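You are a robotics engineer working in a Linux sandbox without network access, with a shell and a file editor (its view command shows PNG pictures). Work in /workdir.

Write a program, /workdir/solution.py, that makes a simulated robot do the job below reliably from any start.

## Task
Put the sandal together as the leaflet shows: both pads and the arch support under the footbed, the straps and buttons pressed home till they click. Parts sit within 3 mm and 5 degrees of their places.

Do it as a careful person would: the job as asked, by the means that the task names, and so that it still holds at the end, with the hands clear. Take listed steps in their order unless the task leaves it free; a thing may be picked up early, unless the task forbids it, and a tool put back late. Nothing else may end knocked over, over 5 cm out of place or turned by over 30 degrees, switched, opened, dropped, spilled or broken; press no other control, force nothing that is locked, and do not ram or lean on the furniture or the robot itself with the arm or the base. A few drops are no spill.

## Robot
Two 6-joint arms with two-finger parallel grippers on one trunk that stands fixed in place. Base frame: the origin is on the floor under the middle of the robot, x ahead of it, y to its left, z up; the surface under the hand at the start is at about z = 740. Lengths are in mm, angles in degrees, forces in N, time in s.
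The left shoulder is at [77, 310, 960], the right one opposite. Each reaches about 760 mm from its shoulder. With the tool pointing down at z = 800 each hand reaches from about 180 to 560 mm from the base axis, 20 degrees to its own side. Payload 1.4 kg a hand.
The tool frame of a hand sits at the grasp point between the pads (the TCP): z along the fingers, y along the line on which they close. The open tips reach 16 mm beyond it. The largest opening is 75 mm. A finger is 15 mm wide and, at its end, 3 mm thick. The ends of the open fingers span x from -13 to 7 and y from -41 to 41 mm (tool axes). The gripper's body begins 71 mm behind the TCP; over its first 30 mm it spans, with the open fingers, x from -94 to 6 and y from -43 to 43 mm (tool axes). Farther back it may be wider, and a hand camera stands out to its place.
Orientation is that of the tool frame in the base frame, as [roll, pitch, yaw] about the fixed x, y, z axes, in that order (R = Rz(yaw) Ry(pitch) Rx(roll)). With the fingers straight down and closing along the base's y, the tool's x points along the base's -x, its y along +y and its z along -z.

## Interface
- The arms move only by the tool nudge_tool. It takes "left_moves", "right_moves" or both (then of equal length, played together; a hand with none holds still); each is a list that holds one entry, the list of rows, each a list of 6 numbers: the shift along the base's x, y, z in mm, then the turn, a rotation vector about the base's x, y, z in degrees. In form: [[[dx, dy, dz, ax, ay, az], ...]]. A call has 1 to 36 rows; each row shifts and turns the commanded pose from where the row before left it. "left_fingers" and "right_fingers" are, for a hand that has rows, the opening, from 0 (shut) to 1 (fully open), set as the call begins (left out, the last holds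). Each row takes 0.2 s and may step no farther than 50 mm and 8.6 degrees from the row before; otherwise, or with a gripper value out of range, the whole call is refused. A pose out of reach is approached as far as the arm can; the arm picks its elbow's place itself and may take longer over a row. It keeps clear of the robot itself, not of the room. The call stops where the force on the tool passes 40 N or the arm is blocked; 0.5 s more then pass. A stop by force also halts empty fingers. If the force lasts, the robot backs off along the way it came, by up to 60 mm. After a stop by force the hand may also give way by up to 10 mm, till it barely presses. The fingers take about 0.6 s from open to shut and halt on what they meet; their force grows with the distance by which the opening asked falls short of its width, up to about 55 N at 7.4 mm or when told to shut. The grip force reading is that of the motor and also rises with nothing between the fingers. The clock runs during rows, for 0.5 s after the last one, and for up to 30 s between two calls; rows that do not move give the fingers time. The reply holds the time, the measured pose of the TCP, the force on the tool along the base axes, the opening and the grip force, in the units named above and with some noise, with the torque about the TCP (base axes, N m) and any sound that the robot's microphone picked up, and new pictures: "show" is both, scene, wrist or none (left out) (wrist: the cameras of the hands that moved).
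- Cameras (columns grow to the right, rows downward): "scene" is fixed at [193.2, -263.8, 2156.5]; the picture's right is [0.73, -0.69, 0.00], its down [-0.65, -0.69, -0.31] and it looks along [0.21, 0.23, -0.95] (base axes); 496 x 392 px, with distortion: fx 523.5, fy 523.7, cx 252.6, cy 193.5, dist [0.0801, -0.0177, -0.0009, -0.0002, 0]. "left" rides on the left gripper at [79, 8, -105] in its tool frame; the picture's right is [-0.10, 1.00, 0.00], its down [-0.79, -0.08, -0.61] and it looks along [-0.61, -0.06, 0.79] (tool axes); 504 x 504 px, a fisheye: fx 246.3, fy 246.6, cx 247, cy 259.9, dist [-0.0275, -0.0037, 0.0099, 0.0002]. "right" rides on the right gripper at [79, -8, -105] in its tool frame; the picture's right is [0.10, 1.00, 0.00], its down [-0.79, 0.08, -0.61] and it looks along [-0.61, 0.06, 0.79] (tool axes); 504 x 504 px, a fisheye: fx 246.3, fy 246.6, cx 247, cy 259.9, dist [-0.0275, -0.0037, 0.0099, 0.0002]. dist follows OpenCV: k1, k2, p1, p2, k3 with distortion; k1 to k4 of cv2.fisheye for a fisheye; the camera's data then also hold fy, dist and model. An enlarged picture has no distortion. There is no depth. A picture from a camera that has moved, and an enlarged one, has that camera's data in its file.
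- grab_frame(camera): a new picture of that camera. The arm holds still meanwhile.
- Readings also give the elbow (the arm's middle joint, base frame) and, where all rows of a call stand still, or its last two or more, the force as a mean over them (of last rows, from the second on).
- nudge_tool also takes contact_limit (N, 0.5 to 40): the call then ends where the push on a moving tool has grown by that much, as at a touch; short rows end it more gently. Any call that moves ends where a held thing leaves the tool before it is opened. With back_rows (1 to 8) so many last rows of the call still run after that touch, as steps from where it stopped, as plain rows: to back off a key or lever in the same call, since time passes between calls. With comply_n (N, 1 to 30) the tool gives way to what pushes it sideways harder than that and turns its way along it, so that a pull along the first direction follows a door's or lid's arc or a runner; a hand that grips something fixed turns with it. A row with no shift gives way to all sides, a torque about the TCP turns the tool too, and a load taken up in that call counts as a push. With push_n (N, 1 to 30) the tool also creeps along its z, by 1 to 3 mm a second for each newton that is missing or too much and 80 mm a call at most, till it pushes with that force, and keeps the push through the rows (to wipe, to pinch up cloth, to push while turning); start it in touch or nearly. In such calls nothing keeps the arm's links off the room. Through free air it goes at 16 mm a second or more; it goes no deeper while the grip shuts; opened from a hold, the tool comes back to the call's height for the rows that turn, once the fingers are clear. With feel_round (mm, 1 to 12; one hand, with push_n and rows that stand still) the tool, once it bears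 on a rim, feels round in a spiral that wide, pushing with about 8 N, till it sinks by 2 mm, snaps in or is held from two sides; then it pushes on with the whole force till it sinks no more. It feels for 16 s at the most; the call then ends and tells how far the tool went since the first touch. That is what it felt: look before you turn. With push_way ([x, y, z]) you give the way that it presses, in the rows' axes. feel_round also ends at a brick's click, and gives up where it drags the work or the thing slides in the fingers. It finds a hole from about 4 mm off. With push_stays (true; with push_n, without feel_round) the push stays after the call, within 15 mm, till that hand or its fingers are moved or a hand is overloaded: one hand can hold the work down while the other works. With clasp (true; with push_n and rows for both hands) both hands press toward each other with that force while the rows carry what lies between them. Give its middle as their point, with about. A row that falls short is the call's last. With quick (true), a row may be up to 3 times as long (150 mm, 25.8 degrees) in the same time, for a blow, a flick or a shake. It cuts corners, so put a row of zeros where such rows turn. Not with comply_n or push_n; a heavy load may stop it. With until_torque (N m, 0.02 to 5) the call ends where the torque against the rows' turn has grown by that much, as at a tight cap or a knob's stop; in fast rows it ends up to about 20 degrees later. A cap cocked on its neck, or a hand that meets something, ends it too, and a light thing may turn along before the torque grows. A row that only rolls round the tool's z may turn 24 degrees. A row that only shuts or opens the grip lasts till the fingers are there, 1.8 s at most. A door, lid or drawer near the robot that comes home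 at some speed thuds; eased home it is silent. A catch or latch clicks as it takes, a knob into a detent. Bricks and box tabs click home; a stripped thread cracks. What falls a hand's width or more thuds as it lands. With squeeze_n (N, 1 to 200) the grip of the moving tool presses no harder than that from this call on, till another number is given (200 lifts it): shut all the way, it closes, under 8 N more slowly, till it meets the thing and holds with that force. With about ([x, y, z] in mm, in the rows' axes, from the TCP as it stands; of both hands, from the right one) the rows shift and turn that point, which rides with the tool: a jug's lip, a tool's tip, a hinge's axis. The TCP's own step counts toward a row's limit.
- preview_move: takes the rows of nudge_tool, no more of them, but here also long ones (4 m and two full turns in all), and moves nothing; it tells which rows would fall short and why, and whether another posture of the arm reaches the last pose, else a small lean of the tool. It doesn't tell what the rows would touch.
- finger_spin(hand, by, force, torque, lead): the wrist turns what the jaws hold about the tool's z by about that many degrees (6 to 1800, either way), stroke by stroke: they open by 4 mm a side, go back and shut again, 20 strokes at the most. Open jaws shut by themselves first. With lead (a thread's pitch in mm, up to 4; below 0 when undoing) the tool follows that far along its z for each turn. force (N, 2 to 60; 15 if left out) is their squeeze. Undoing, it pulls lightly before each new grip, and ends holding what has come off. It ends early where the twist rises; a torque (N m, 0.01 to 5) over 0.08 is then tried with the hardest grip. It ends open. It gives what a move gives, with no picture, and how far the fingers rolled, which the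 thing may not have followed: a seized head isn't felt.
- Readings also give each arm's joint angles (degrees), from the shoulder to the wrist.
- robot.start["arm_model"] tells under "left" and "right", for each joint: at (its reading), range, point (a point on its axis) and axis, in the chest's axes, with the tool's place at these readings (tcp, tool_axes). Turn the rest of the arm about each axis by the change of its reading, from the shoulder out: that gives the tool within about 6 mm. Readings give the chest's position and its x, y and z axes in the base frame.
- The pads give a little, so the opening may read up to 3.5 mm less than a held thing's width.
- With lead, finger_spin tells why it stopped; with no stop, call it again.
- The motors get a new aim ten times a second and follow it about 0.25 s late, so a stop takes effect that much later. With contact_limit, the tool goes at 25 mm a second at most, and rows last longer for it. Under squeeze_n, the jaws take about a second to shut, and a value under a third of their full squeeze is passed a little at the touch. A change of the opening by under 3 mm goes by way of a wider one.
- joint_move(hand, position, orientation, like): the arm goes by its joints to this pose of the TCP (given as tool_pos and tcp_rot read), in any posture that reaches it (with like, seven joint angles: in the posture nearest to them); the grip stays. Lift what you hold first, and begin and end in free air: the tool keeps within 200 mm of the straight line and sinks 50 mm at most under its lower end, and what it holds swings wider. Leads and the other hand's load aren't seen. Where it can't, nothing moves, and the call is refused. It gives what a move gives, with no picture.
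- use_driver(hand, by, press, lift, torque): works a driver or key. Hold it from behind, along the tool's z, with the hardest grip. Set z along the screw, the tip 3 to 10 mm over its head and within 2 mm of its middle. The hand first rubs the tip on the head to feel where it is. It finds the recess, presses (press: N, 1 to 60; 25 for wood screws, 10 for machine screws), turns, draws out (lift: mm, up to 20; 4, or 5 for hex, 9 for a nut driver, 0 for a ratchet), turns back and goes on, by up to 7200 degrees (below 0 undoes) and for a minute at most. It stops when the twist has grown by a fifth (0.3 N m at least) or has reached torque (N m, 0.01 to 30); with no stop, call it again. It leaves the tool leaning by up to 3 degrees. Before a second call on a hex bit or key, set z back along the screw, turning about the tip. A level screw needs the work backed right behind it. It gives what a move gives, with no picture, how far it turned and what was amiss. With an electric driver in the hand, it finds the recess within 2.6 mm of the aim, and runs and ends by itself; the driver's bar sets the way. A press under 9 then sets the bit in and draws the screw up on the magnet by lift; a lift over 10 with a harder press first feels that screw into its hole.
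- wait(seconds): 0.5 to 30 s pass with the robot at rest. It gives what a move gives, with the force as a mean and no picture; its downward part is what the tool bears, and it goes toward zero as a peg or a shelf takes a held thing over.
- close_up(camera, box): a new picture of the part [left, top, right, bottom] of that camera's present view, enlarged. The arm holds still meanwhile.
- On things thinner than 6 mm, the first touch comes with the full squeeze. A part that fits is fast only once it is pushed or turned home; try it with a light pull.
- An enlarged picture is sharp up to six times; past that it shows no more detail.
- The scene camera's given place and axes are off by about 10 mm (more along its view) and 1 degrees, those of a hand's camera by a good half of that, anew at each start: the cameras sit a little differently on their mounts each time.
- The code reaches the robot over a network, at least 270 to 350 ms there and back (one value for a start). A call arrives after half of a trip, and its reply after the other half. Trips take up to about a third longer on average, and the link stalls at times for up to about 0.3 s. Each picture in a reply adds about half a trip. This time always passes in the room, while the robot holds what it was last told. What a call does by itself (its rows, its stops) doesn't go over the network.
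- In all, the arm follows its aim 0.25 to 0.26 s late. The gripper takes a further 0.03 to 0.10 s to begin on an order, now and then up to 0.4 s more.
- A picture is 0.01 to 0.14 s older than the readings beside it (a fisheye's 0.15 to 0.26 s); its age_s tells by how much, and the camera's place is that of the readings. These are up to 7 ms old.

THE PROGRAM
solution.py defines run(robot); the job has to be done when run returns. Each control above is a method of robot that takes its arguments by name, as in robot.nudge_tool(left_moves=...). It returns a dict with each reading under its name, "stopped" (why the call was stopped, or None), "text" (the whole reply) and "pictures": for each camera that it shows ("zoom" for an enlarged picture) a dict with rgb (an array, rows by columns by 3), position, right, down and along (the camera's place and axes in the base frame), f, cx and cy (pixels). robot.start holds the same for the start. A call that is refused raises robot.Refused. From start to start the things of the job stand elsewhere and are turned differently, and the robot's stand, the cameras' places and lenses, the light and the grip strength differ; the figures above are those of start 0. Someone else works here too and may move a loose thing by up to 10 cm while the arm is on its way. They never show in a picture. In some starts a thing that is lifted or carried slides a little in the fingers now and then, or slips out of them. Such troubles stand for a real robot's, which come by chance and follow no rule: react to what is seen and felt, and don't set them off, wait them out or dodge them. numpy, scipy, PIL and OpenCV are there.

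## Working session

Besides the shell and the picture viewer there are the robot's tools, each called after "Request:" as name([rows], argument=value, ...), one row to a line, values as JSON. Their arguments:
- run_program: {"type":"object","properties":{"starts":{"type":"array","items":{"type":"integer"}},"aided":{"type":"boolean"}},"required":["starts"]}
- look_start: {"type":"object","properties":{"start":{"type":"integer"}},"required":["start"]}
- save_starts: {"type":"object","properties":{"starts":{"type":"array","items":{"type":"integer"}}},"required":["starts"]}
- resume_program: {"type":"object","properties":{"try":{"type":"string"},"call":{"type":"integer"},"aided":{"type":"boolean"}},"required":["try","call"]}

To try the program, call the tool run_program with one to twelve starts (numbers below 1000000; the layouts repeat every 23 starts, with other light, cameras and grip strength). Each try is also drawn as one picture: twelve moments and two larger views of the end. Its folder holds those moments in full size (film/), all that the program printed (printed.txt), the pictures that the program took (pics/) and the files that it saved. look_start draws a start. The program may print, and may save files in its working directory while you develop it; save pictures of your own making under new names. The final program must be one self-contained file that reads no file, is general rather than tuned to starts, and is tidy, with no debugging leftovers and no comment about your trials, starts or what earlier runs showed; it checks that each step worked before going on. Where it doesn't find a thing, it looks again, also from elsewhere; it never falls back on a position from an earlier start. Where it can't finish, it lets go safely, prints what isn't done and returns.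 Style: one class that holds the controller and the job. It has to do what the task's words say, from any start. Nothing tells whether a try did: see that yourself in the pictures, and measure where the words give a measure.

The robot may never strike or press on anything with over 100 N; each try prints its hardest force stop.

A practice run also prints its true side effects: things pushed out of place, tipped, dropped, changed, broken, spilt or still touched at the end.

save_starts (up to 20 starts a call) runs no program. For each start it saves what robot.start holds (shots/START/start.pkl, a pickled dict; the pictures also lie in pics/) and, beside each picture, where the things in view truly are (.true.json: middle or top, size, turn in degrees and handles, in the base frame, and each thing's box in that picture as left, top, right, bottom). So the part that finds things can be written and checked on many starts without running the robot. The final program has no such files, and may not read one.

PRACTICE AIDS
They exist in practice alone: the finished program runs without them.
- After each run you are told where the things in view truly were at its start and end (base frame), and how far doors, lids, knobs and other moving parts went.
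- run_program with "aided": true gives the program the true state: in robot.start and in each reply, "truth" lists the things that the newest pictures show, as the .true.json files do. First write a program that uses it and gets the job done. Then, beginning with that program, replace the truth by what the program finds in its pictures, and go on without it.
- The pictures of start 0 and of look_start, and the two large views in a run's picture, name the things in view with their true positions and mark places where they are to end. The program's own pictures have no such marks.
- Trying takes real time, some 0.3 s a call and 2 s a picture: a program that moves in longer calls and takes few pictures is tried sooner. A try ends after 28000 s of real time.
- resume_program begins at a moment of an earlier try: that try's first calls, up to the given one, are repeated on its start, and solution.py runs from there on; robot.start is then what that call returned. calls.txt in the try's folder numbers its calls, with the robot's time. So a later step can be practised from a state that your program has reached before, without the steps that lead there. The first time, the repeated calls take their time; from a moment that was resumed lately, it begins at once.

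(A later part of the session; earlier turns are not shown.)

View /workdir/pics/a.png

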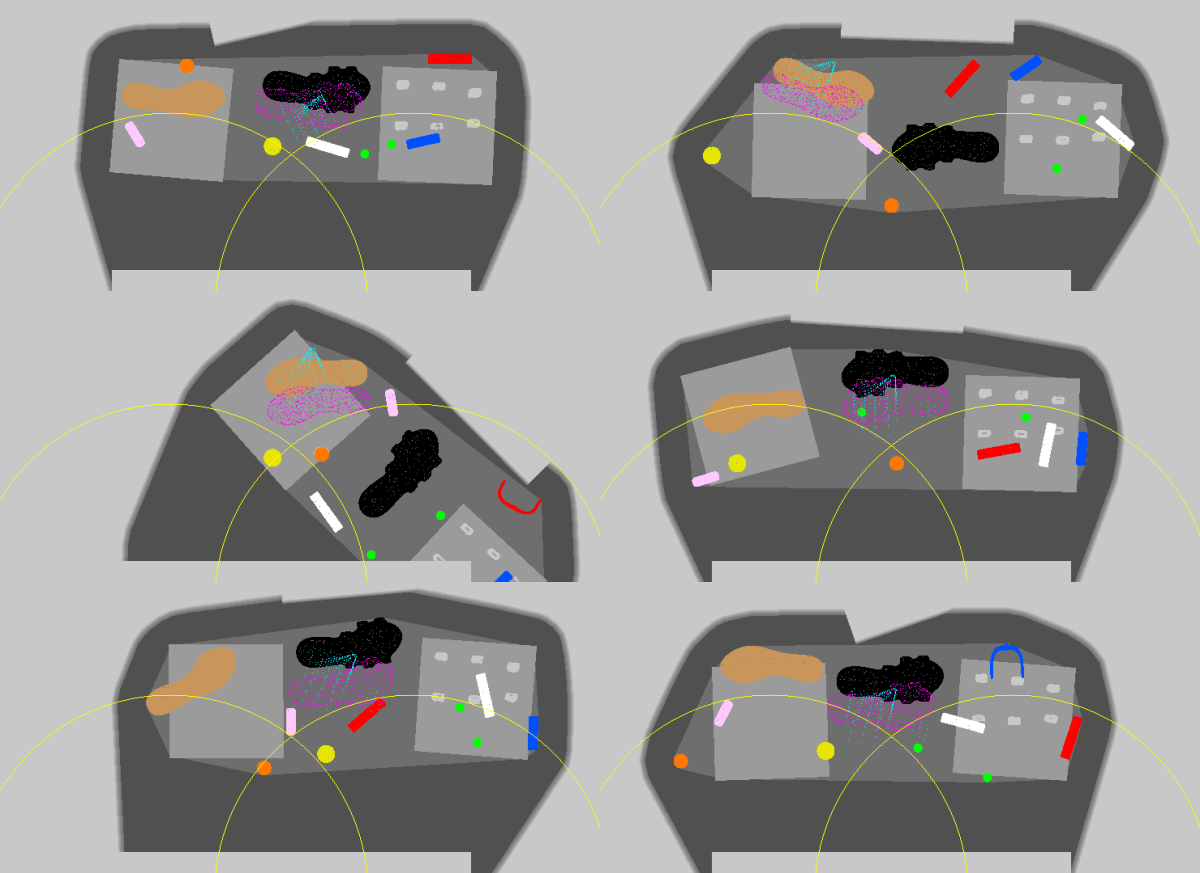

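```bash
cd /workdir && wc -l src/*.py dev/*.py && cat src/10_geom.py src/20_solid.py src/30_parts.py
```

```text
   145 src/10_geom.py
   176 src/20_solid.py
   183 src/30_parts.py
   123 src/40_arm.py
   161 src/50_vision.py
    50 src/60_room.py
   825 src/70_job.py
    91 dev/base.py
    23 dev/chart.py
     8 dev/ed.py
    20 dev/ex.py
    71 dev/hook.py
     6 dev/lib.py
    60 dev/m_fing.py
    73 dev/m_kin.py
    53 dev/m_kin2.py
     7 dev/m_kin3.py
     7 dev/m_kin4.py
    15 dev/m_kin5.py
    16 dev/m_out.py
    25 dev/m_strap.py
   123 dev/shapes.py
     5 dev/sol_main.py
    24 dev/sv.py
     6 dev/t1.py
    16 dev/t_aim.py
    29 dev/t_cal.py
    29 dev/t_col.py
    20 dev/t_feas.py
    23 dev/t_find.py
    14 dev/t_fr.py
     9 dev/t_fr2.py
    18 dev/t_fr3.py
    13 dev/t_fr4.py
    19 dev/t_insp.py
    13 dev/t_lay.py
     8 dev/t_like.py
    13 dev/t_map.py
    12 dev/t_pk.py
    10 dev/t_prep.py
    20 dev/t_rs.py
    20 dev/t_sur.py
     8 dev/t_work.py
    11 dev/t_x.py
  2601 total
from types import SimpleNamespace as Record

import cv2
import numpy as np
from scipy.interpolate import CubicSpline
from scipy.linalg import block_diag
from scipy.optimize import least_squares
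from scipy.spatial import cKDTree
from scipy.spatial.transform import Rotation

# ---------------------------------------------------------------- rigid motions (mm, degrees)

X, Y, Z = np.eye(3)
HANDS = ("left", "right")
TABLE = 740.0


def unit(v):
    v = np.asarray(v, float)
    return v / (np.linalg.norm(v, axis=-1, keepdims=True) + 1e-12)


def norm(v):
    return float(np.linalg.norm(v))


def shift(vector):
    """The 4x4 shift by a vector. This and the next helpers also take stacks."""
    vector = np.asarray(vector, float)
    T = np.tile(np.eye(4), vector.shape[:-1] + (1, 1))
    T[..., :3, 3] = vector
    return T


def turn(vector):
    """The 4x4 turn about the origin by a rotation vector."""
    vector = np.asarray(vector, float)
    T = shift(vector * 0)
    T[..., :3, :3] = Rotation.from_rotvec(vector.reshape(-1, 3), degrees=True).as_matrix().reshape(vector.shape + (3,))
    return T


def about(axis, degrees):
    return turn(np.multiply.outer(degrees, axis))


def inv(T):
    out = shift(-np.einsum("...ji,...j->...i", T[..., :3, :3], T[..., :3, 3]))
    out[..., :3, :3] = np.swapaxes(T[..., :3, :3], -1, -2)
    return out


def apply(T, points):
    points = np.asarray(points, float)
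    return points @ np.swapaxes(T[..., :3, :3], -1, -2) + (T[..., None, :3, 3] if points.ndim > 1 else T[..., :3, 3])


def moved(T, step):
    """T shifted by step[:3] and turned about its own origin by step[3:], in the outer axes."""
    step = np.asarray(step, float)
    out = turn(step[..., 3:]) @ T
    out[..., :3, 3] = T[..., :3, 3] + step[..., :3]
    return out


def gap(T, start):
    """The step that takes start to T."""
    R = (T @ inv(start))[..., :3, :3]
    turned = Rotation.from_matrix(R.reshape(-1, 3, 3)).as_rotvec(degrees=True).reshape(R.shape[:-1])
    return np.concatenate([T[..., :3, 3] - start[..., :3, 3], turned], -1)


def frame(origin, x, y, z):
    T = shift(origin)
    T[:3, :3] = Rotation.from_matrix(np.array([x, y, z], float).T).as_matrix()
    return T


def raised(T, height):
    return shift(np.multiply.outer(height, Z)) @ T


def angle(a, b):
    return float(np.degrees(np.arccos(np.clip(unit(a) @ unit(b), -1, 1))))


def heading(v):
    return float(np.degrees(np.arctan2(v[1], v[0])))


def swing(a, b):
    """The shortest turn that takes direction a to direction b."""
    return turn(unit(np.cross(a, b)) * angle(a, b))


def down(yaw=0.0, lean=0.0):
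    """A tool that points down, its camera looking toward yaw, its tips leaning that way by lean."""
    return turn(Z * yaw) @ turn(Y * (180 - lean))


# ---------------------------------------------------------------- cameras

def project(cam, points):
    """Pixels of points that are given in the camera's axes."""
    x, y, z = np.atleast_2d(points).T
    k = cam.get("dist")
    if cam.get("model") == "fisheye":
        r = np.hypot(x, y) + 1e-9
        t = np.arctan2(r, z)
        s = t * np.polyval([k[3], k[2], k[1], k[0], 1], t * t) / r
        x, y = x * s, y * s
    else:
        z = np.maximum(z, 1e-3)
        x, y = x / z, y / z
        if k is not None:
            r2 = np.minimum(x * x + y * y, 2.0)
            s = np.polyval([k[4], k[1], k[0], 1], r2)
            x, y = (x * s + 2 * k[2] * x * y + k[3] * (r2 + 2 * x * x),
                    y * s + 2 * k[3] * x * y + k[2] * (r2 + 2 * y * y))
    return np.c_[cam["f"] * x + cam["cx"], cam.get("fy", cam["f"]) * y + cam["cy"]]


def rays(cam, pixels):
    """Directions, in the camera's axes, in which it sees these pixels."""
    pixels = np.atleast_2d(np.asarray(pixels, float))
    flat = (pixels - [cam["cx"], cam["cy"]]) / cam["f"]
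    for _ in range(8):
        out = np.c_[flat, np.ones(len(flat))]
        if cam.get("model") == "fisheye":
            t = np.linalg.norm(flat, axis=1)
            out = np.c_[unit(flat) * np.sin(t)[:, None], np.cos(t)]
        flat = flat + (pixels - project(cam, out)) / cam["f"]
    return unit(out)


def camera_pose(cam):
    return frame(cam["position"], cam["right"], cam["down"], cam["along"])


def sample(image, pixels):
    """Interpolated values of an image at an (n, m, 2) array of pixels."""
    return cv2.remap(image, pixels.astype(np.float32), None, cv2.INTER_LINEAR,
                     borderMode=cv2.BORDER_REPLICATE)


# ---------------------------------------------------------------- solids and their outlines

def loft(rings, caps=(True, True), sign=1, crease=None, recess=False):
    """A skin through rings of equally many points, as vertices, triangles and edges.

    sign tells whether the skin shows more (1) or less (-1) of the part's tint than what lies
    beyond its edges, 2 that it differs in brightness either way, and 0 that it only hides things.
    A recess begins at its rim and is seen from inside. The edges of ring number crease count
    even where they are no silhouette.
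    """
    rings = np.asarray(rings, float)
    r, n = rings.shape[:2]
    V = rings.reshape(-1, 3)
    at = np.arange(r * n).reshape(r, n)
    after = np.roll(at, -1, 1)
    quads = np.stack([at[:-1], after[:-1], after[1:], at[1:]], -1)
    normal = unit(np.cross(V[quads[..., 2]] - V[quads[..., 0]], V[quads[..., 3]] - V[quads[..., 1]]))
    middle = V[quads].mean(2)
    ends = [unit(np.cross(V[at[k]], V[after[k]]).sum(0)) for k in (0, -1)]
    along = np.sign(ends[0] @ (rings[1].mean(0) - rings[0].mean(0))) or 1.0
    side = -along if recess else along
    first = np.tile(-ends[0] * along, (1, n, 1))
    last = np.tile(ends[1] * side, (1, n, 1))
    normals = np.concatenate([first, normal * side, last])
    inward = [rings[k] + np.cross(ends[k], V[after[k]] - rings[k]) * s for k, s in ((0, 1 - 2 * recess), (-1, 1))]
    middles = np.concatenate([inward[0][None], middle, inward[1][None]])

    def pairs(faces):
        return np.concatenate([np.stack([faces[:-1], faces[1:]], 2).reshape(-1, 2, 3),
                               np.stack([np.roll(faces[1:-1], 1, 1), faces[1:-1]], 2).reshape(-1, 2, 3)])

    edges = np.concatenate([np.stack([at, after], -1).reshape(-1, 2), np.stack([at[:-1], at[1:]], -1).reshape(-1, 2)])
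    way = unit(V[edges[:, 1]] - V[edges[:, 0]])[:, None]
    into = pairs(middles) - V[edges[:, :1]]
    into = unit(into - way * (into * way).sum(-1, keepdims=True))
    quads = quads.reshape(-1, 4)
    triangles = [quads[:, :3], quads[:, [0, 2, 3]]]
    i = np.arange(n // 2)
    for k, cap in zip((0, -1), caps):
        if cap and not recess:
            triangles += [at[k][np.c_[i, i + 1, n - 1 - i]], at[k][np.c_[i + 1, n - 2 - i, n - 1 - i]]]
    creased = np.zeros(len(edges), bool)
    if crease is not None:
        creased[at[crease]] = True
    signs = np.full(len(edges), sign)
    if recess:
        signs[(r - 1) * n:] = 0
    return Record(V=V, triangles=np.concatenate(triangles), edges=edges, normals=pairs(normals), into=into,
                  crease=creased, sign=signs)


def joined(shapes):
    first = np.cumsum([0] + [len(shape.V) for shape in shapes])
    return Record(**{key: np.concatenate([getattr(shape, key) + k if key in ("triangles", "edges") else getattr(shape, key)
                                          for shape, k in zip(shapes, first)]) for key in vars(shapes[0])})


def solid(tint, *lofts):
    """Lofts joined to a shape of one tint, which weighs the logarithms of red, green and blue."""
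    shape = joined(lofts)
    shape.tint = np.tile(np.float32(tint), (len(shape.edges), 1))
    return shape


def placed(T, shape):
    R = T[:3, :3].T
    return Record(**{**vars(shape), "V": apply(T, shape.V), "normals": shape.normals @ R, "into": shape.into @ R})


def prism(outline, levels, **options):
    """A loft of a counter-clockwise outline, drawn in by inset at each (z, inset) of levels."""
    ahead = unit(np.roll(outline, -1, 0) - outline)
    both = ahead + np.roll(ahead, 1, 0)
    inward = both[:, ::-1] * [-1, 1] / (both * ahead).sum(1, keepdims=True)
    return loft([np.c_[outline + inward * inset, np.full(len(outline), z)] for z, inset in levels], **options)


def circle(radius, centre=(0, 0), n=32):
    a = np.arange(n) * 2 * np.pi / n
    return np.c_[np.cos(a), np.sin(a)] * radius + centre


def oblong(length, width, radius=0.0, centre=(0, 0)):
    corners = np.array([(1, 1), (-1, 1), (-1, -1), (1, -1)]) * (np.array([length, width]) / 2 - radius)
    a = np.radians(np.arange(4)[:, None] * 90 + np.linspace(0, 90, 6 if radius else 1))
    return (corners[:, None] + radius * np.stack([np.cos(a), np.sin(a)], -1)).reshape(-1, 2) + centre


def smooth(points, pieces):
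    """A closed spline through points."""
    points = np.vstack([points, points[:1]])
    s = np.r_[0, np.cumsum(np.linalg.norm(np.diff(points, axis=0), axis=1) ** 0.5)]
    at = np.interp(np.arange((len(s) - 1) * pieces) / pieces, np.arange(len(s)), s)
    return CubicSpline(s, points, bc_type="periodic")(at)


def skin(shape, spacing=1.3):
    """Points spread evenly over a shape, in random order."""
    chance = np.random.default_rng(0)
    corners = shape.V[shape.triangles]
    area = np.linalg.norm(np.cross(corners[:, 1] - corners[:, 0], corners[:, 2] - corners[:, 0]), axis=1) / 2
    picked = chance.choice(len(area), min(int(area.sum() / spacing ** 2), 30000), p=area / area.sum())
    return np.einsum("nk,nkj->nj", chance.dirichlet([1, 1, 1], len(picked)), corners[picked])


def hidden(points, triangles, margin=0.8):
    """Which points lie behind one of the triangles; all is given in a camera's axes."""
    out = np.zeros(len(points), bool)
    triangles = triangles[(triangles[..., 2] > 5).all(1)]
    flat = triangles[..., :2] / triangles[..., 2:]
    p = points[:, :2] / np.maximum(points[:, 2:], 1)
    low, high = flat.min(1), flat.max(1)
    i, j = np.nonzero((p[:, :1] >= low[:, 0]) & (p[:, :1] <= high[:, 0]) & (p[:, 1:] >= low[:, 1]) & (p[:, 1:] <= high[:, 1]))
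    d = flat[j] - p[i, None]
    w = d[:, [1, 2, 0], 0] * d[:, [2, 0, 1], 1] - d[:, [1, 2, 0], 1] * d[:, [2, 0, 1], 0]
    w = w / (w.sum(1, keepdims=True) + 1e-15)
    nearness = (w / triangles[j, :, 2]).sum(1)
    out[i[(w > 0).all(1) & (nearness * (points[i, 2] - margin) > 1)]] = True
    return out


def contour(shape, T, view, count=260):
    """Points on the visible edges of a shape whose pose is T in the axes of the view's camera."""
    a, b = shape.V[shape.edges[:, 0]], shape.V[shape.edges[:, 1]]
    front = (shape.normals * (inv(T)[:3, 3] - a)[:, None]).sum(-1) > 0
    e = np.flatnonzero(((front[:, 0] != front[:, 1]) | (shape.crease & front.all(1))) & (shape.sign != 0))
    size = np.array(view.cam["rgb"].shape[1::-1])
    ends = [np.clip(project(view.cam, apply(T, p[e])), 0, size) for p in (a, b)]
    run = np.r_[0, np.cumsum(np.linalg.norm(ends[0] - ends[1], axis=1))]
    s = np.arange(0.7, run[-1], max(1.5, run[-1] / count))
    k = np.searchsorted(run, s) - 1
    t, e = ((s - run[k]) / (run[k + 1] - run[k]))[:, None], e[k]
    P = a[e] + t * (b[e] - a[e])
    seen = apply(T, P)
    u = project(view.cam, seen)
    along = unit(project(view.cam, apply(T, P + 0.1 * unit(b[e] - a[e]))) - u)
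    inside = project(view.cam, apply(T, P + 0.1 * shape.into[e, 1 - front[e, 0]])) - u
    n = along[:, ::-1] * [1, -1]
    n *= -np.sign((n * inside).sum(1, keepdims=True))
    keep = (u > 3).all(1) & (u < size - 4).all(1) & (seen[:, 2] > 10)
    if keep.any():
        beside = rays(view.cam, u + n * view.cam["f"] * 0.25 / np.maximum(seen[:, 2:], 10))
        keep &= ~hidden(beside * np.linalg.norm(seen, axis=1, keepdims=True), apply(T, shape.V)[shape.triangles])
        for other in view.blockers:
            keep &= ~hidden(seen, other, 0.3)
        if view.mask is not None:
            col, row = np.clip(u, 0, size - 1).astype(int).T
            keep &= view.mask[row, col] == 0
    return Record(P=P[keep], u=u[keep], n=n[keep], sign=shape.sign[e][keep], tint=shape.tint[e][keep])


def find_edges(view, outline, reach):
    """How far out along each normal the picture has the edge, and how clear that is (0 to 1)."""
    s = np.arange(-reach - 3, reach + 3.1, 0.5)
    along = outline.n[:, ::-1] * [1, -1]
    line = outline.u[:, None] + outline.n[:, None] * s[:, None]
    rgb = np.mean([sample(view.rgb, line + along[:, None] * d) for d in (-1, 0, 1)], 0)
    change = np.log((rgb[:, 4:-8] + 6) / (rgb[:, 8:-4] + 6))
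    fall, sign = (change * outline.tint[:, None]).sum(-1), outline.sign[:, None]
    fall = np.where(sign == 2, np.abs(change.mean(-1)), fall * sign)
    fall = np.minimum(fall, 0.35 + 0.3 * fall)
    best = np.argmax(fall * (1 - 0.6 * (s[6:-6] / (reach + 0.5)) ** 2), 1)
    rows = np.arange(len(best))[:, None]
    near = rgb[rows, best[:, None] + np.arange(13)]
    mix = (near * (near[:, 1:4].mean(1) - near[:, 9:12].mean(1))[:, None]).sum(-1)
    slope = np.maximum(mix[:, 2:-4] - mix[:, 4:-2], 0)
    slope = np.maximum(slope - 0.4 * slope.max(1, keepdims=True), 1e-9)
    offset = s[best + 6] + (slope * np.arange(-1.5, 1.6, 0.5)).sum(1) / slope.sum(1)
    return offset, np.clip((fall[rows[:, 0], best] - 0.03) / 0.15, 0, 1)


def make_view(cam, pose, blockers=(), mask=None):
    """A picture with its camera's pose, and what hides things in it (triangles or a mask)."""
    return Record(cam=cam, pose=pose, rgb=cam["rgb"], blockers=list(blockers), mask=mask)


# ---------------------------------------------------------------- the parts and what stands about them

# A part's origin lies in the middle of its underside. The outsole's x axis points to the toe.
SOLE_EDGE = smooth([
    (-131.9, 0.6), (-130.5, -10.1), (-125.8, -20.3), (-116.6, -29.6), (-103.9, -35.0), (-89.0, -37.7),
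    (-71.6, -38.5), (-51.9, -38.4), (-32.1, -39.1), (-22.2, -40.8), (-17.9, -45.3), (-16.2, -49.8),
    (-13.0, -52.0), (3.6, -51.9), (7.2, -50.2), (12.3, -47.4), (19.6, -48.1), (24.9, -51.2), (27.8, -56.5),
    (30.7, -58.2), (47.2, -58.4), (50.6, -56.9), (54.1, -52.6), (61.6, -50.3), (67.8, -50.5), (71.6, -52.9),
    (75.2, -54.4), (92.4, -54.3), (94.7, -52.0), (95.6, -40.9), (100.1, -34.9), (111.3, -26.0), (122.5, -14.2),
    (129.1, -2.5), (131.1, 8.0), (129.7, 18.0), (123.8, 28.6), (112.2, 38.5), (100.9, 44.9), (96.5, 49.1),
    (94.8, 55.4), (91.8, 58.0), (75.5, 57.9), (71.8, 56.3), (67.4, 52.2), (60.1, 51.0), (54.1, 51.9),
    (50.2, 55.2), (46.6, 56.1), (29.9, 55.9), (27.3, 52.3), (27.0, 43.5), (22.7, 37.2), (16.5, 34.2),
    (11.1, 33.5), (7.0, 35.2), (3.2, 36.4), (-13.6, 36.4), (-16.1, 34.4), (-18.5, 29.9), (-23.0, 26.6),
    (-29.0, 25.7), (-41.2, 28.4), (-56.1, 31.7), (-71.0, 34.8), (-85.7, 36.3), (-99.2, 35.5), (-110.3, 32.9),
    (-119.6, 27.4), (-126.5, 19.5), (-130.5, 10.5)], 2)
CAVITY_EDGE = smooth([
    (-127.3, 0.6), (-126.1, -9.2), (-121.0, -19.4), (-110.0, -28.2), (-91.4, -33.0), (-71.6, -34.2),
    (-51.8, -34.1), (-32.1, -34.9), (-17.3, -36.2), (-0.1, -39.4), (17.2, -43.1), (34.5, -46.2), (51.7, -47.1),
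    (69.0, -44.2), (86.5, -37.6), (103.6, -26.6), (118.4, -12.1), (126.9, 8.0), (119.7, 26.5), (104.6, 37.9),
    (87.4, 44.5), (70.0, 46.7), (52.6, 45.5), (35.5, 39.0), (17.9, 29.8), (0.4, 23.4), (-16.7, 20.4),
    (-31.5, 21.7), (-51.3, 26.2), (-71.0, 30.3), (-90.7, 31.9), (-108.9, 28.6), (-119.6, 21.3), (-125.5, 11.5)], 3)
HEEL_POCKET, BALL_POCKET, ARCH_POCKET = (-89.4, 0.1), (57.2, 0.1), (-16.6, -7.9)
TOE_SLOTS, MIDDLE_SLOTS, INSTEP_SLOTS = (83.1, 1.7, 100), (39.2, -1.1, 102), (-4.7, -7.7, 76)  # x, y, span
POCKET_FLOOR, SLOT_FLOOR, CAVITY_FLOOR, RIM = 5.5, 9.0, 11.0, 19.0
BOARD_TOP, SOCKET_TOP = TABLE + 9, TABLE + 20
BRIGHT, YELLOWISH, REDDISH, BLUISH = (1 / 3, 1 / 3, 1 / 3), (0.5, 0.5, -1), (1, -0.6, -0.4), (-1, 0, 1)
WARM, GREENISH, WHITISH = (1, 0, -1), (-0.75, 1.5, -0.75), (0, 0, 1)
LEEWAY = 10.0  # by which the fingers open wider than a part
PAD_MIDDLE = np.array([1.0, 0, 10])
LEANS = np.arange(-37.5, 38, 7.5)
ALL_ROUND = np.arange(-180, 180, 7.5)


def grips(place, leans, width, seating=0.0, sides=(0,), depth=0.0, skews=(0, 0), rise=0.0):
    """Grips that close along the y axis of the frame place and come down its z axis, leaning.

    width is the part's there, and seating the cost of seating the part so held. The hand may come
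    askew, turned about z and x by up to skews; the part then comes round as the fingers shut.
    Tilted about x, the hand stays higher by rise for each degree.
    """
    yaws, tilts = (np.unique(np.linspace(-limit, limit, 7)) for limit in skews)
    slants = [(raised(about(Z, yaw) @ about(X, tilt), rise * abs(tilt)), (yaw / 8) ** 2 + (tilt / (0.4 * skews[1] + 1)) ** 2) for yaw in yaws for tilt in tilts]
    tools = [(about(Z, side) @ about(Y, 180 - lean) @ shift(depth * Z - PAD_MIDDLE), lean) for side in sides for lean in leans]
    return [Record(pose=place @ tool, width=width, seating=seating + (lean / 20) ** 2,
                   ways=[(place @ slant @ tool, cost + 4 * (cost > 1e-6)) for slant, cost in slants]) for tool, lean in tools]


def ways_to_grip(points, holds):
    """How a hand may come to each of the holds, centred on the part's points between its fingers and clear of all others."""
    tree, out = cKDTree(points), []
    for k, hold in enumerate(holds):
        for T, cost in hold.ways:
            x, y, z = apply(inv(T), points).T
            y = y[(z < 17) & (x < 9.5) & (x > 0.86 * z - 18) & (np.abs(y) < hold.width / 2 + 22)]
            T, opening = T @ shift(Y * (y.max() + y.min()) / 2), min(np.ptp(y) + LEEWAY, FULL_OPENING)
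            hand = np.vstack([apply(T @ shift(-Z * back), HAND + OPENS * opening) for back in (0, 6, 15)])
            if opening - np.ptp(y) > 5.5 and tree.query(hand, distance_upper_bound=5)[0].min() > 2.5:
                out.append((k, T, opening, cost + (LEEWAY - opening + np.ptp(y)) ** 2 / 4))
    return out


def hooks(right, left, height):
    """Poses of shut fingers from which they can draw a sole sideways, to its right or left, and those directions.

    The tips stand level with the sole's centre of mass, at these values of y.
    """
    options = [(shift((7, y, height)) @ down(side * 90 + yaw, lean) @ about(Z, roll) @ shift(-16 * Z), -side * Y)
               for side, y in ((1, right), (-1, left)) for yaw in range(-30, 31, 15) for lean in (15, 25, 35, 44) for roll in (-90, 0, 90)]
    return Record(poses=np.array([T for T, _ in options]), ways=np.array([way for _, way in options]))


def make_part(name, colour, shape, folds=1, holds=(), seat=(0, 0, 0), entry=0.0, rests=(0,), bulk=None, **more):
    """folds tells the symmetry about z, entry how far the part sinks into its seat on the outsole,
    and rests by which turns about y it may lie. Its top is what shows of it when it is seated."""
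    points = skin(bulk or shape)
    middle = (points.min(0) + points.max(0)) / 2
    lying = [shift(np.r_[-apply(T, middle)[:2], -apply(T, shape.V)[:, 2].min()]) @ T for T in about(Y, np.array(rests, float))]
    sunk = max(min(entry, RIM - seat[2]), 0)
    top = Record(**{**vars(shape), "V": np.maximum(shape.V, [-np.inf, -np.inf, sunk]),
                    "sign": shape.sign * (shape.V[shape.edges, 2].max(1) >= sunk)})
    part = Record(name=name, colour=colour, shape=shape, top=top, skin=points, middle=middle, rests=np.array(lying),
                  radius=np.linalg.norm(points - middle, axis=1).max(), folds=about(Z, np.arange(folds) * 360 / folds),
                  seat=shift(seat), entry=entry, pose=None, seated=False, missed=[], **{"clicks": False, "hooks": None, "tolerance": 1.0, **more})
    if holds:
        numbers, poses, openings, costs = map(np.array, zip(*ways_to_grip(points, holds)))
        used, numbers = np.unique(numbers, return_inverse=True)
        part.grips, part.widths, part.seating = (np.array([getattr(holds[k], key) for k in used]) for key in ("pose", "width", "seating"))
        part.ways = Record(grip=numbers, poses=poses, openings=openings, costs=costs)
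    return part


def make_outsole():
    lofts = [prism(SOLE_EDGE, [(0, 0), (RIM - 1.8, 0), (RIM, 1.8)], caps=(False, False), sign=-1),
             prism(CAVITY_EDGE, [(RIM, -1.8), (RIM - 1.8, 0), (CAVITY_FLOOR, 0)], recess=True, crease=1)]
    for edge in circle(17.6, HEEL_POCKET), circle(21.6, BALL_POCKET), oblong(67.2, 23.4, 8.1, ARCH_POCKET):
        lofts.append(prism(edge, [(CAVITY_FLOOR, 0), (POCKET_FLOOR, 0)], recess=True, crease=0))
    for x, y, span in TOE_SLOTS, MIDDLE_SLOTS, INSTEP_SLOTS:
        lofts += [prism(oblong(14.8, 4.9, 0, (x, y + side * span / 2)), [(RIM, -1.7), (RIM - 1.7, 0), (SLOT_FLOOR, 0)],
                        recess=True, crease=1) for side in (-1, 1)]
    waist = [hold for x in (-33, -40) for hold in grips(shift((x, -6, 11)) @ about(Z, -6), LEANS, 66, 0, (0, 180), skews=(6, 6))]
    return make_part("outsole", "black", solid(BRIGHT, *lofts), 1, waist, hooks=hooks(-22, 7, CAVITY_FLOOR + 2.5),
                     bulk=joined([prism(SOLE_EDGE, [(0, 0), (CAVITY_FLOOR, 0)]), *lofts[:2]]))


def make_pad(name, colour, tint, radius, pocket):
    shape = solid(tint, prism(circle(radius), [(0, 1), (1, 0), (12.5, 0), (14, 1.5)]))
    return make_part(name, colour, shape, 24, grips(shift(Z * 12.5), LEANS, 2 * radius), (*pocket, POCKET_FLOOR),
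                     CAVITY_FLOOR - POCKET_FLOOR, tolerance=0.6)


def make_arch():
    shape = solid(WHITISH, prism(oblong(66, 22, 7.5), [(0, 1), (1, 0), (12.5, 0), (14, 1.5)]))
    holds = grips(shift(Z * 13), LEANS, 22, skews=(27, 18)) + grips(shift(Z * 12.5) @ about(Z, 90), LEANS, 66, 6)
    return make_part("arch support", "white", shape, 2, holds, (*ARCH_POCKET, POCKET_FLOOR), CAVITY_FLOOR - POCKET_FLOOR, tolerance=0.6)


def make_footbed():
    shape = solid(WARM, prism(CAVITY_EDGE, [(0, 1.8), (1, 0.8), (16.4, 0.8), (18, 2.4)]))
    waist = grips(shift((-24, -7.4, 14)) @ about(Z, -4.8), LEANS, 54.2, 0, (0, 180), skews=(27, 9))
    return make_part("footbed", "tan", shape, 1, waist, (0, 0, CAVITY_FLOOR), RIM - CAVITY_FLOOR, hooks=hooks(54, -68, 7))


def make_strap(name, colour, tint, slots, height, stud):
    """A band on two tabs, whose centre line is a superellipse that reaches this height."""
    half = slots[2] / 2
    a = np.linspace(0, np.pi / 2, 300)
    line = np.vstack([(half, 10), np.c_[half * np.cos(a) ** 0.685, 15 + (height - 15) * np.sin(a) ** 0.685]])
    run = np.r_[0, np.cumsum(np.linalg.norm(np.diff(line, axis=0), axis=1))]
    line = np.column_stack([np.interp(np.linspace(0, run[-1], 13), run, column) for column in line.T])
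    line = np.vstack([line, line[-2::-1] * [-1, 1]])
    normal = unit(np.gradient(line, axis=0))[:, ::-1] * [1, -1]
    normal[[0, -1]] = (1, 0), (-1, 0)
    outer = line + normal * 2.5
    inner = line - normal * (2.5 + 3.5 * np.maximum(0, 1 - np.abs(line[:, :1]) / 25))
    rings = [[(x, *p) for x, p in ((10, o), (11, o - n), (11, i + n), (10, i), (-10, i), (-11, i + n), (-11, o - n), (-10, o))]
             for o, i, n in zip(outer, inner, normal)]
    lofts = [loft(rings)] + [prism(oblong(14, 4, 0, (0, y)), [(0, 1.2), (1.2, 0), (10, 0)], caps=(True, False))
                             for y in (-half, half)]
    shape = solid(tint, *lofts)
    if stud:
        post = prism(circle(2.7, n=12), [(height + 2.5, 0), (height + 7.8, 0), (height + 9, 1.2)])
        shape = joined([shape, solid(YELLOWISH, post)])
    holds = grips(shift(Z * (height - 1.7)) @ about(Z, 90), LEANS, 22, depth=5, skews=(27, 33))
    for k in 2, 4, 6, 8:
        across = np.r_[0, normal[k]]
        place = frame((0, *line[k]), np.cross(across, X), across, X)
        holds += grips(place, ALL_ROUND[::1 if k < 5 else 2], 5, np.inf, (0, 180))
    return make_part(name, colour, shape, 2, holds, (*slots[:2], SLOT_FLOOR), RIM - SLOT_FLOOR,
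                     (0, 90) if stud else (0, 90, 180), clicks=True, crown=height + 2.5)


def make_button(strap):
    shape = solid(YELLOWISH, prism(circle(10), [(0, 0), (8, 0), (9.4, 0.9), (10.4, 2.3), (11.5, 5.5), (12, 9)]),
                  prism(circle(3.2, n=16), [(0, -1.1), (1.1, 0)], recess=True, crease=0, sign=2))
    holds = grips(shift(Z * 8), ALL_ROUND[np.abs(ALL_ROUND) < 50], 20, skews=(0, 27), rise=0.2) + grips(shift(Z * 8), ALL_ROUND[np.abs(ALL_ROUND) > 50], 20, np.inf)
    return make_part(f"button of the {strap.name}", "brass", shape, 24, holds, strap.seat[:3, 3] + Z * strap.crown,
                     6.5, (0, 90, 180), clicks=True)


def make_steps():
    """The parts that go into the outsole, in the order of the leaflet."""
    middle = make_strap("middle strap", "white", WHITISH, MIDDLE_SLOTS, 63.2, True)
    instep = make_strap("instep strap", "blue", BLUISH, INSTEP_SLOTS, 77.5, True)
    return [make_pad("heel pad", "orange", WARM, 17, HEEL_POCKET), make_arch(),
            make_pad("ball pad", "yellow", YELLOWISH, 21, BALL_POCKET), make_footbed(),
            make_strap("toe strap", "red", REDDISH, TOE_SLOTS, 50.1, False), middle, instep,
            make_button(middle), make_button(instep)]


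def make_board():
    """The green top of a board."""
    return make_part("board", "green", solid(GREENISH, prism(oblong(280, 280), [(-3.55, 0), (-3.5, 0)])), 4)


def make_leaflet():
    """An A3 sheet that leans back from its lower edge, along x."""
    sheet = loft([[(x + back, y, z) for x, y, z in ((0, -210, 0), (0, 210, 0), (135, 210, 265), (135, -210, 265))]
                  for back in (0, 1)])
    side = np.linspace((5, 200, 6), (75, 200, 143), 8)
    return make_part("leaflet", "white", solid(BRIGHT, sheet),
                     border=np.vstack([np.linspace(side[0] * [1, -1, 1], side[0], 40), side, side * [1, -1, 1]]))
```

```bash
cd /workdir && cat src/40_arm.py src/60_room.py
```

```text
# ---------------------------------------------------------------- the arms

# An arm has the joints: azimuth, shoulder, elbow, wrist pitch, wrist side and roll.
AXES = np.array([Z, Y, Y, Y, X, Z])
LINKS = np.array([(0, 0, 0), (20, 0, 0), (0, 0, 264), (0, 0, 252.2), (0, 0, 73.7), (0, 0, 0), (43.9, 0, 166.8)])
LOW = np.array([-120, -60, 12, -74.2, -70, -118])
HIGH = np.array([120, 118, 155, 101.8, 70, 118])
FRICTION = np.array([0.12, 0.36, 0.08, 0.55, 0.48, 0.6])  # how far a joint trails its command
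RUN_UP = np.array([0.4, 1.0, 1.0, 1.2, 0.8, 0.8])

# An arm's errors, usual values and spreads: joint offsets, sag, pose of the base, place of the tool.
USUAL_ERRORS = np.r_[0, 0, 0, 0, 0, 0, 0, 0.13, 0.02, 0.72, 1.47, 0.28, 0, 0, -1, 0, -0.85, 0, 0, 0.3, -1.9]
ERROR_SPREAD = np.r_[0.8, 0.8, 1.1, 1.5, 2, 2.5, 0.01, 0.1, 0.15, 0.25, 0.3, 0.3, 5, 4, 2.5, 0.3, 0.3, 0.2, 0.7, 0.7, 1]


def chain(q):
    """The frames of the six joints and of the tool, in the axes of the arm's base."""
    q = np.asarray(q, float)
    frames = [np.eye(4)]
    for k in range(6):
        frames.append(frames[-1] @ shift(LINKS[k]) @ about(AXES[k], q[..., k]))
    return np.stack(frames[1:] + [frames[-1] @ shift(LINKS[6])], -3)


def joints_at(T):
    """The joint angles for a tool pose in the axes of the arm's base; out of reach, the elbow is straight."""
    x, y, z = np.moveaxis(apply(T, -LINKS[6]), -1, 0)
    azimuth = np.arctan2(y, x)
    c, s = np.cos(azimuth)[..., None], np.sin(azimuth)[..., None]
    out, across = c * T[..., 0, :3] + s * T[..., 1, :3], c * T[..., 1, :3] - s * T[..., 0, :3]
    pitch = np.arctan2(out[..., 2], T[..., 2, 2]) % (2 * np.pi)
    upper, fore, wrist = LINKS[2:5, 2]
    r, z = np.hypot(x, y) - LINKS[1, 0] - wrist * np.sin(pitch), z - wrist * np.cos(pitch)
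    elbow = np.arccos(np.clip((r * r + z * z - upper ** 2 - fore ** 2) / (2 * upper * fore), -1, 1))
    shoulder = np.arctan2(r, z) - np.arctan2(fore * np.sin(elbow), upper + fore * np.cos(elbow))
    return np.degrees(np.stack([azimuth, shoulder, elbow, pitch - shoulder - elbow,
                                -np.arcsin(np.clip(across[..., 2], -1, 1)),
                                np.arctan2(across[..., 0], across[..., 1])], -1))


def strain(q):
    """A cost that grows toward the joints' limits and is infinite past them."""
    spare = np.minimum(q - LOW, HIGH - q)
    return np.where(spare.min(-1) > 1, (np.maximum(0, 1 - spare / [15, 15, 25, 15, 15, 20]) ** 2).sum(-1) * 6, np.inf)


def deflection(q, errors):
    """How far the true joint angles lie from those read: a constant and a sag under the hand's weight."""
    frames = chain(q)
    lever = apply(frames[..., 6, :, :], (-30, 0, -110))[..., None, :] - frames[..., :6, :3, 3]
    axes = np.einsum("...kij,kj->...ki", frames[..., :6, :3, :3], AXES)
    return errors[..., :6] + errors[..., 6:12] * np.cross(lever, axes)[..., 2] / 100


def true_tool(base, q, errors):
    return moved(base, errors[..., 12:18]) @ chain(q + deflection(q, errors))[..., 6, :, :] @ shift(errors[..., 18:])


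# ---------------------------------------------------------------- the hands (tool axes)

# Sections of a finger: z, x toward the camera, x away from it, and y of the outer and inner face past the opening.
FINGER = np.array([(16, 2.7, -1.2, 2.7, 0), (14.15, 7.3, -3.7, 2.2, -0.3), (8, 7.6, -9.5, 3.25, -0.3),
                   (0, 7.6, -16.3, 4.6, -0.3), (-8, 7.5, -23.4, 6.1, 0.1), (-16, 8, -30.5, 7.75, 0.6),
                   (-26, 8, -41, 12, 1), (-38, 8.1, -52, 16.9, 1.4), (-50, 9.5, -66, 21.5, 2)])
CAMERA_AT = np.array([79.2, 7.9, -104.8])
FULL_OPENING = 75.0


def finger_rings(width):
    return np.array([[[(x, side * (width / 2 + y), z) for x, y in ((near, inner), (near, outer), (far, (inner + outer) / 2), (far, inner))]
                      for z, near, far, outer, inner in FINGER] for side in (1, -1)])


def finger_shape(width):
    shape = solid(BRIGHT, *(loft(rings, sign=-1) for rings in finger_rings(width)))
    x, _, z = shape.V[shape.edges].min(1).T
    shape.sign[(z < -45) | ((z < -20) & (x < -20))] = 0
    return shape


def box(low, high, spacing):
    """Points on the surface of a box."""
    axes = [np.linspace(a, b, max(2, round((b - a) / spacing) + 1)) for a, b in zip(low, high)]
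    points = np.stack(np.meshgrid(*axes), -1).reshape(-1, 3)
    return points[((points == low) | (points == high)).any(1)]


def ball(radius):
    """Points on a sphere."""
    return unit(box((-1, -1, -1), (1, 1, 1), 1)) * radius


def hand_pieces(width):
    """Convex clouds of points that cover a hand: finger tips and roots, body, motor and camera."""
    rings = finger_rings(width)
    foot = np.array([(x, width / 2 + y, z) for x in (-96, 9) for y in (0, 27) for z in (-54, -68)])
    lens = [(x, y, z) for x, z in ((72, -112), (87, -99), (105, -116), (90, -130)) for y in (-20, 0, 20)]
    return [*rings[:, :6].reshape(2, -1, 3), *rings[:, 5:].reshape(2, -1, 3), foot, foot * [1, -1, 1],
            box((-94, -45, -95), (8, 45, -62), 30), box((-76, -30, -170), (-12, 30, -95), 30), np.array(lens)]


def hand_points():
    """Points on a shut hand, and which way each goes as it opens."""
    rings = finger_rings(0)[0]
    between = [(rings[k] + rings[k + 1]) / 2 for k in range(2, 8)]
    flanks = [(rings[k, [0, 1]] + rings[k, [3, 2]]) / 2 for k in range(3, 9)]
    finger = np.vstack([*rings, *between, *flanks, box((-96, 0, -56), (9, 27, -54), 22)[::2]])
    body = np.vstack([box((-94, -45, -95), (8, 45, -62), 24), *hand_pieces(0)[-2:]])
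    return np.vstack([finger, finger * [1, -1, 1], body]), np.repeat([Y, -Y, 0 * Y], [len(finger)] * 2 + [len(body)], 0) / 2


def arm_balls(frames):
    """The middles of balls that cover an arm from the shoulder to the wrist."""
    shoulder, elbow, wrist, middle = (frames[..., k, None, :3, 3] for k in (1, 2, 3, 4))
    t = np.linspace(0, 1, 6)[:-1, None]
    return np.concatenate([shoulder + (elbow - shoulder) * t, elbow + (wrist - elbow) * t, wrist, middle], -2)


HAND, OPENS = hand_points()
ARM_RADIUS = 48
CHEST = np.array([(-100, -442, -150), (160, 442, -105)])  # the plate that bears the arms, from the chest's origin


# ---------------------------------------------------------------- free space, as a map of heights

CELL, MAP_CORNER, MAP_SIZE = 2.0, np.array([-150.0, -900.0]), np.array([560, 860])
MARGINS = np.float32([1, 3, 6, 12, 24, 44])


def cells(points):
    index = np.clip((points[..., :2] - MAP_CORNER) / CELL + 0.5, 0, MAP_SIZE - 1).astype(np.int32)
    return index[..., 0], index[..., 1]


def area(points):
    """The map's cells within the convex hull of points."""
    corners = cv2.convexHull(np.column_stack(cells(points)[::-1]))
    return cv2.fillConvexPoly(np.zeros(MAP_SIZE, np.uint8), corners, 1) > 0


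def distance_to(region):
    return cv2.distanceTransform(np.uint8(~region), cv2.DIST_L2, 5) * CELL


def on_map(heights, points):
    np.maximum.at(heights, cells(points), points[:, 2])


def swell(heights):
    """The heights with all things grown sideways by each of the margins."""
    layers = [heights]
    for radius in np.diff(np.ceil(MARGINS / CELL), prepend=0).astype(int):
        layers.append(cv2.dilate(layers[-1], cv2.getStructuringElement(cv2.MORPH_ELLIPSE, (2 * radius + 1,) * 2)))
    return layers[1:]


def clearance(room, points):
    """How far points keep from all things in a swollen map, up to the last margin."""
    index, z = np.ravel_multi_index(cells(points), MAP_SIZE), np.float32(points[..., 2])
    return np.max([np.minimum(z - layer.take(index), margin) for layer, margin in zip(room, MARGINS)], 0)


def crowding(room, poses, openings):
    """A cost for how near a hand in these poses comes to things; its tips may come nearest."""
    wanted = np.clip(3 + 0.2 * (16 - HAND[:, 2]), 0, 16)
    costs = [np.zeros(0)]
    for first in range(0, len(poses), 1000):
        some = slice(first, first + 1000)
        lack = (1 - clearance(room, apply(poses[some], HAND + OPENS * openings[some, None, None])) / wanted).max(-1)
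        costs.append(np.where(lack < 0.85, 12 * np.maximum(lack, 0) ** 2, np.inf))
    return np.concatenate(costs)
```

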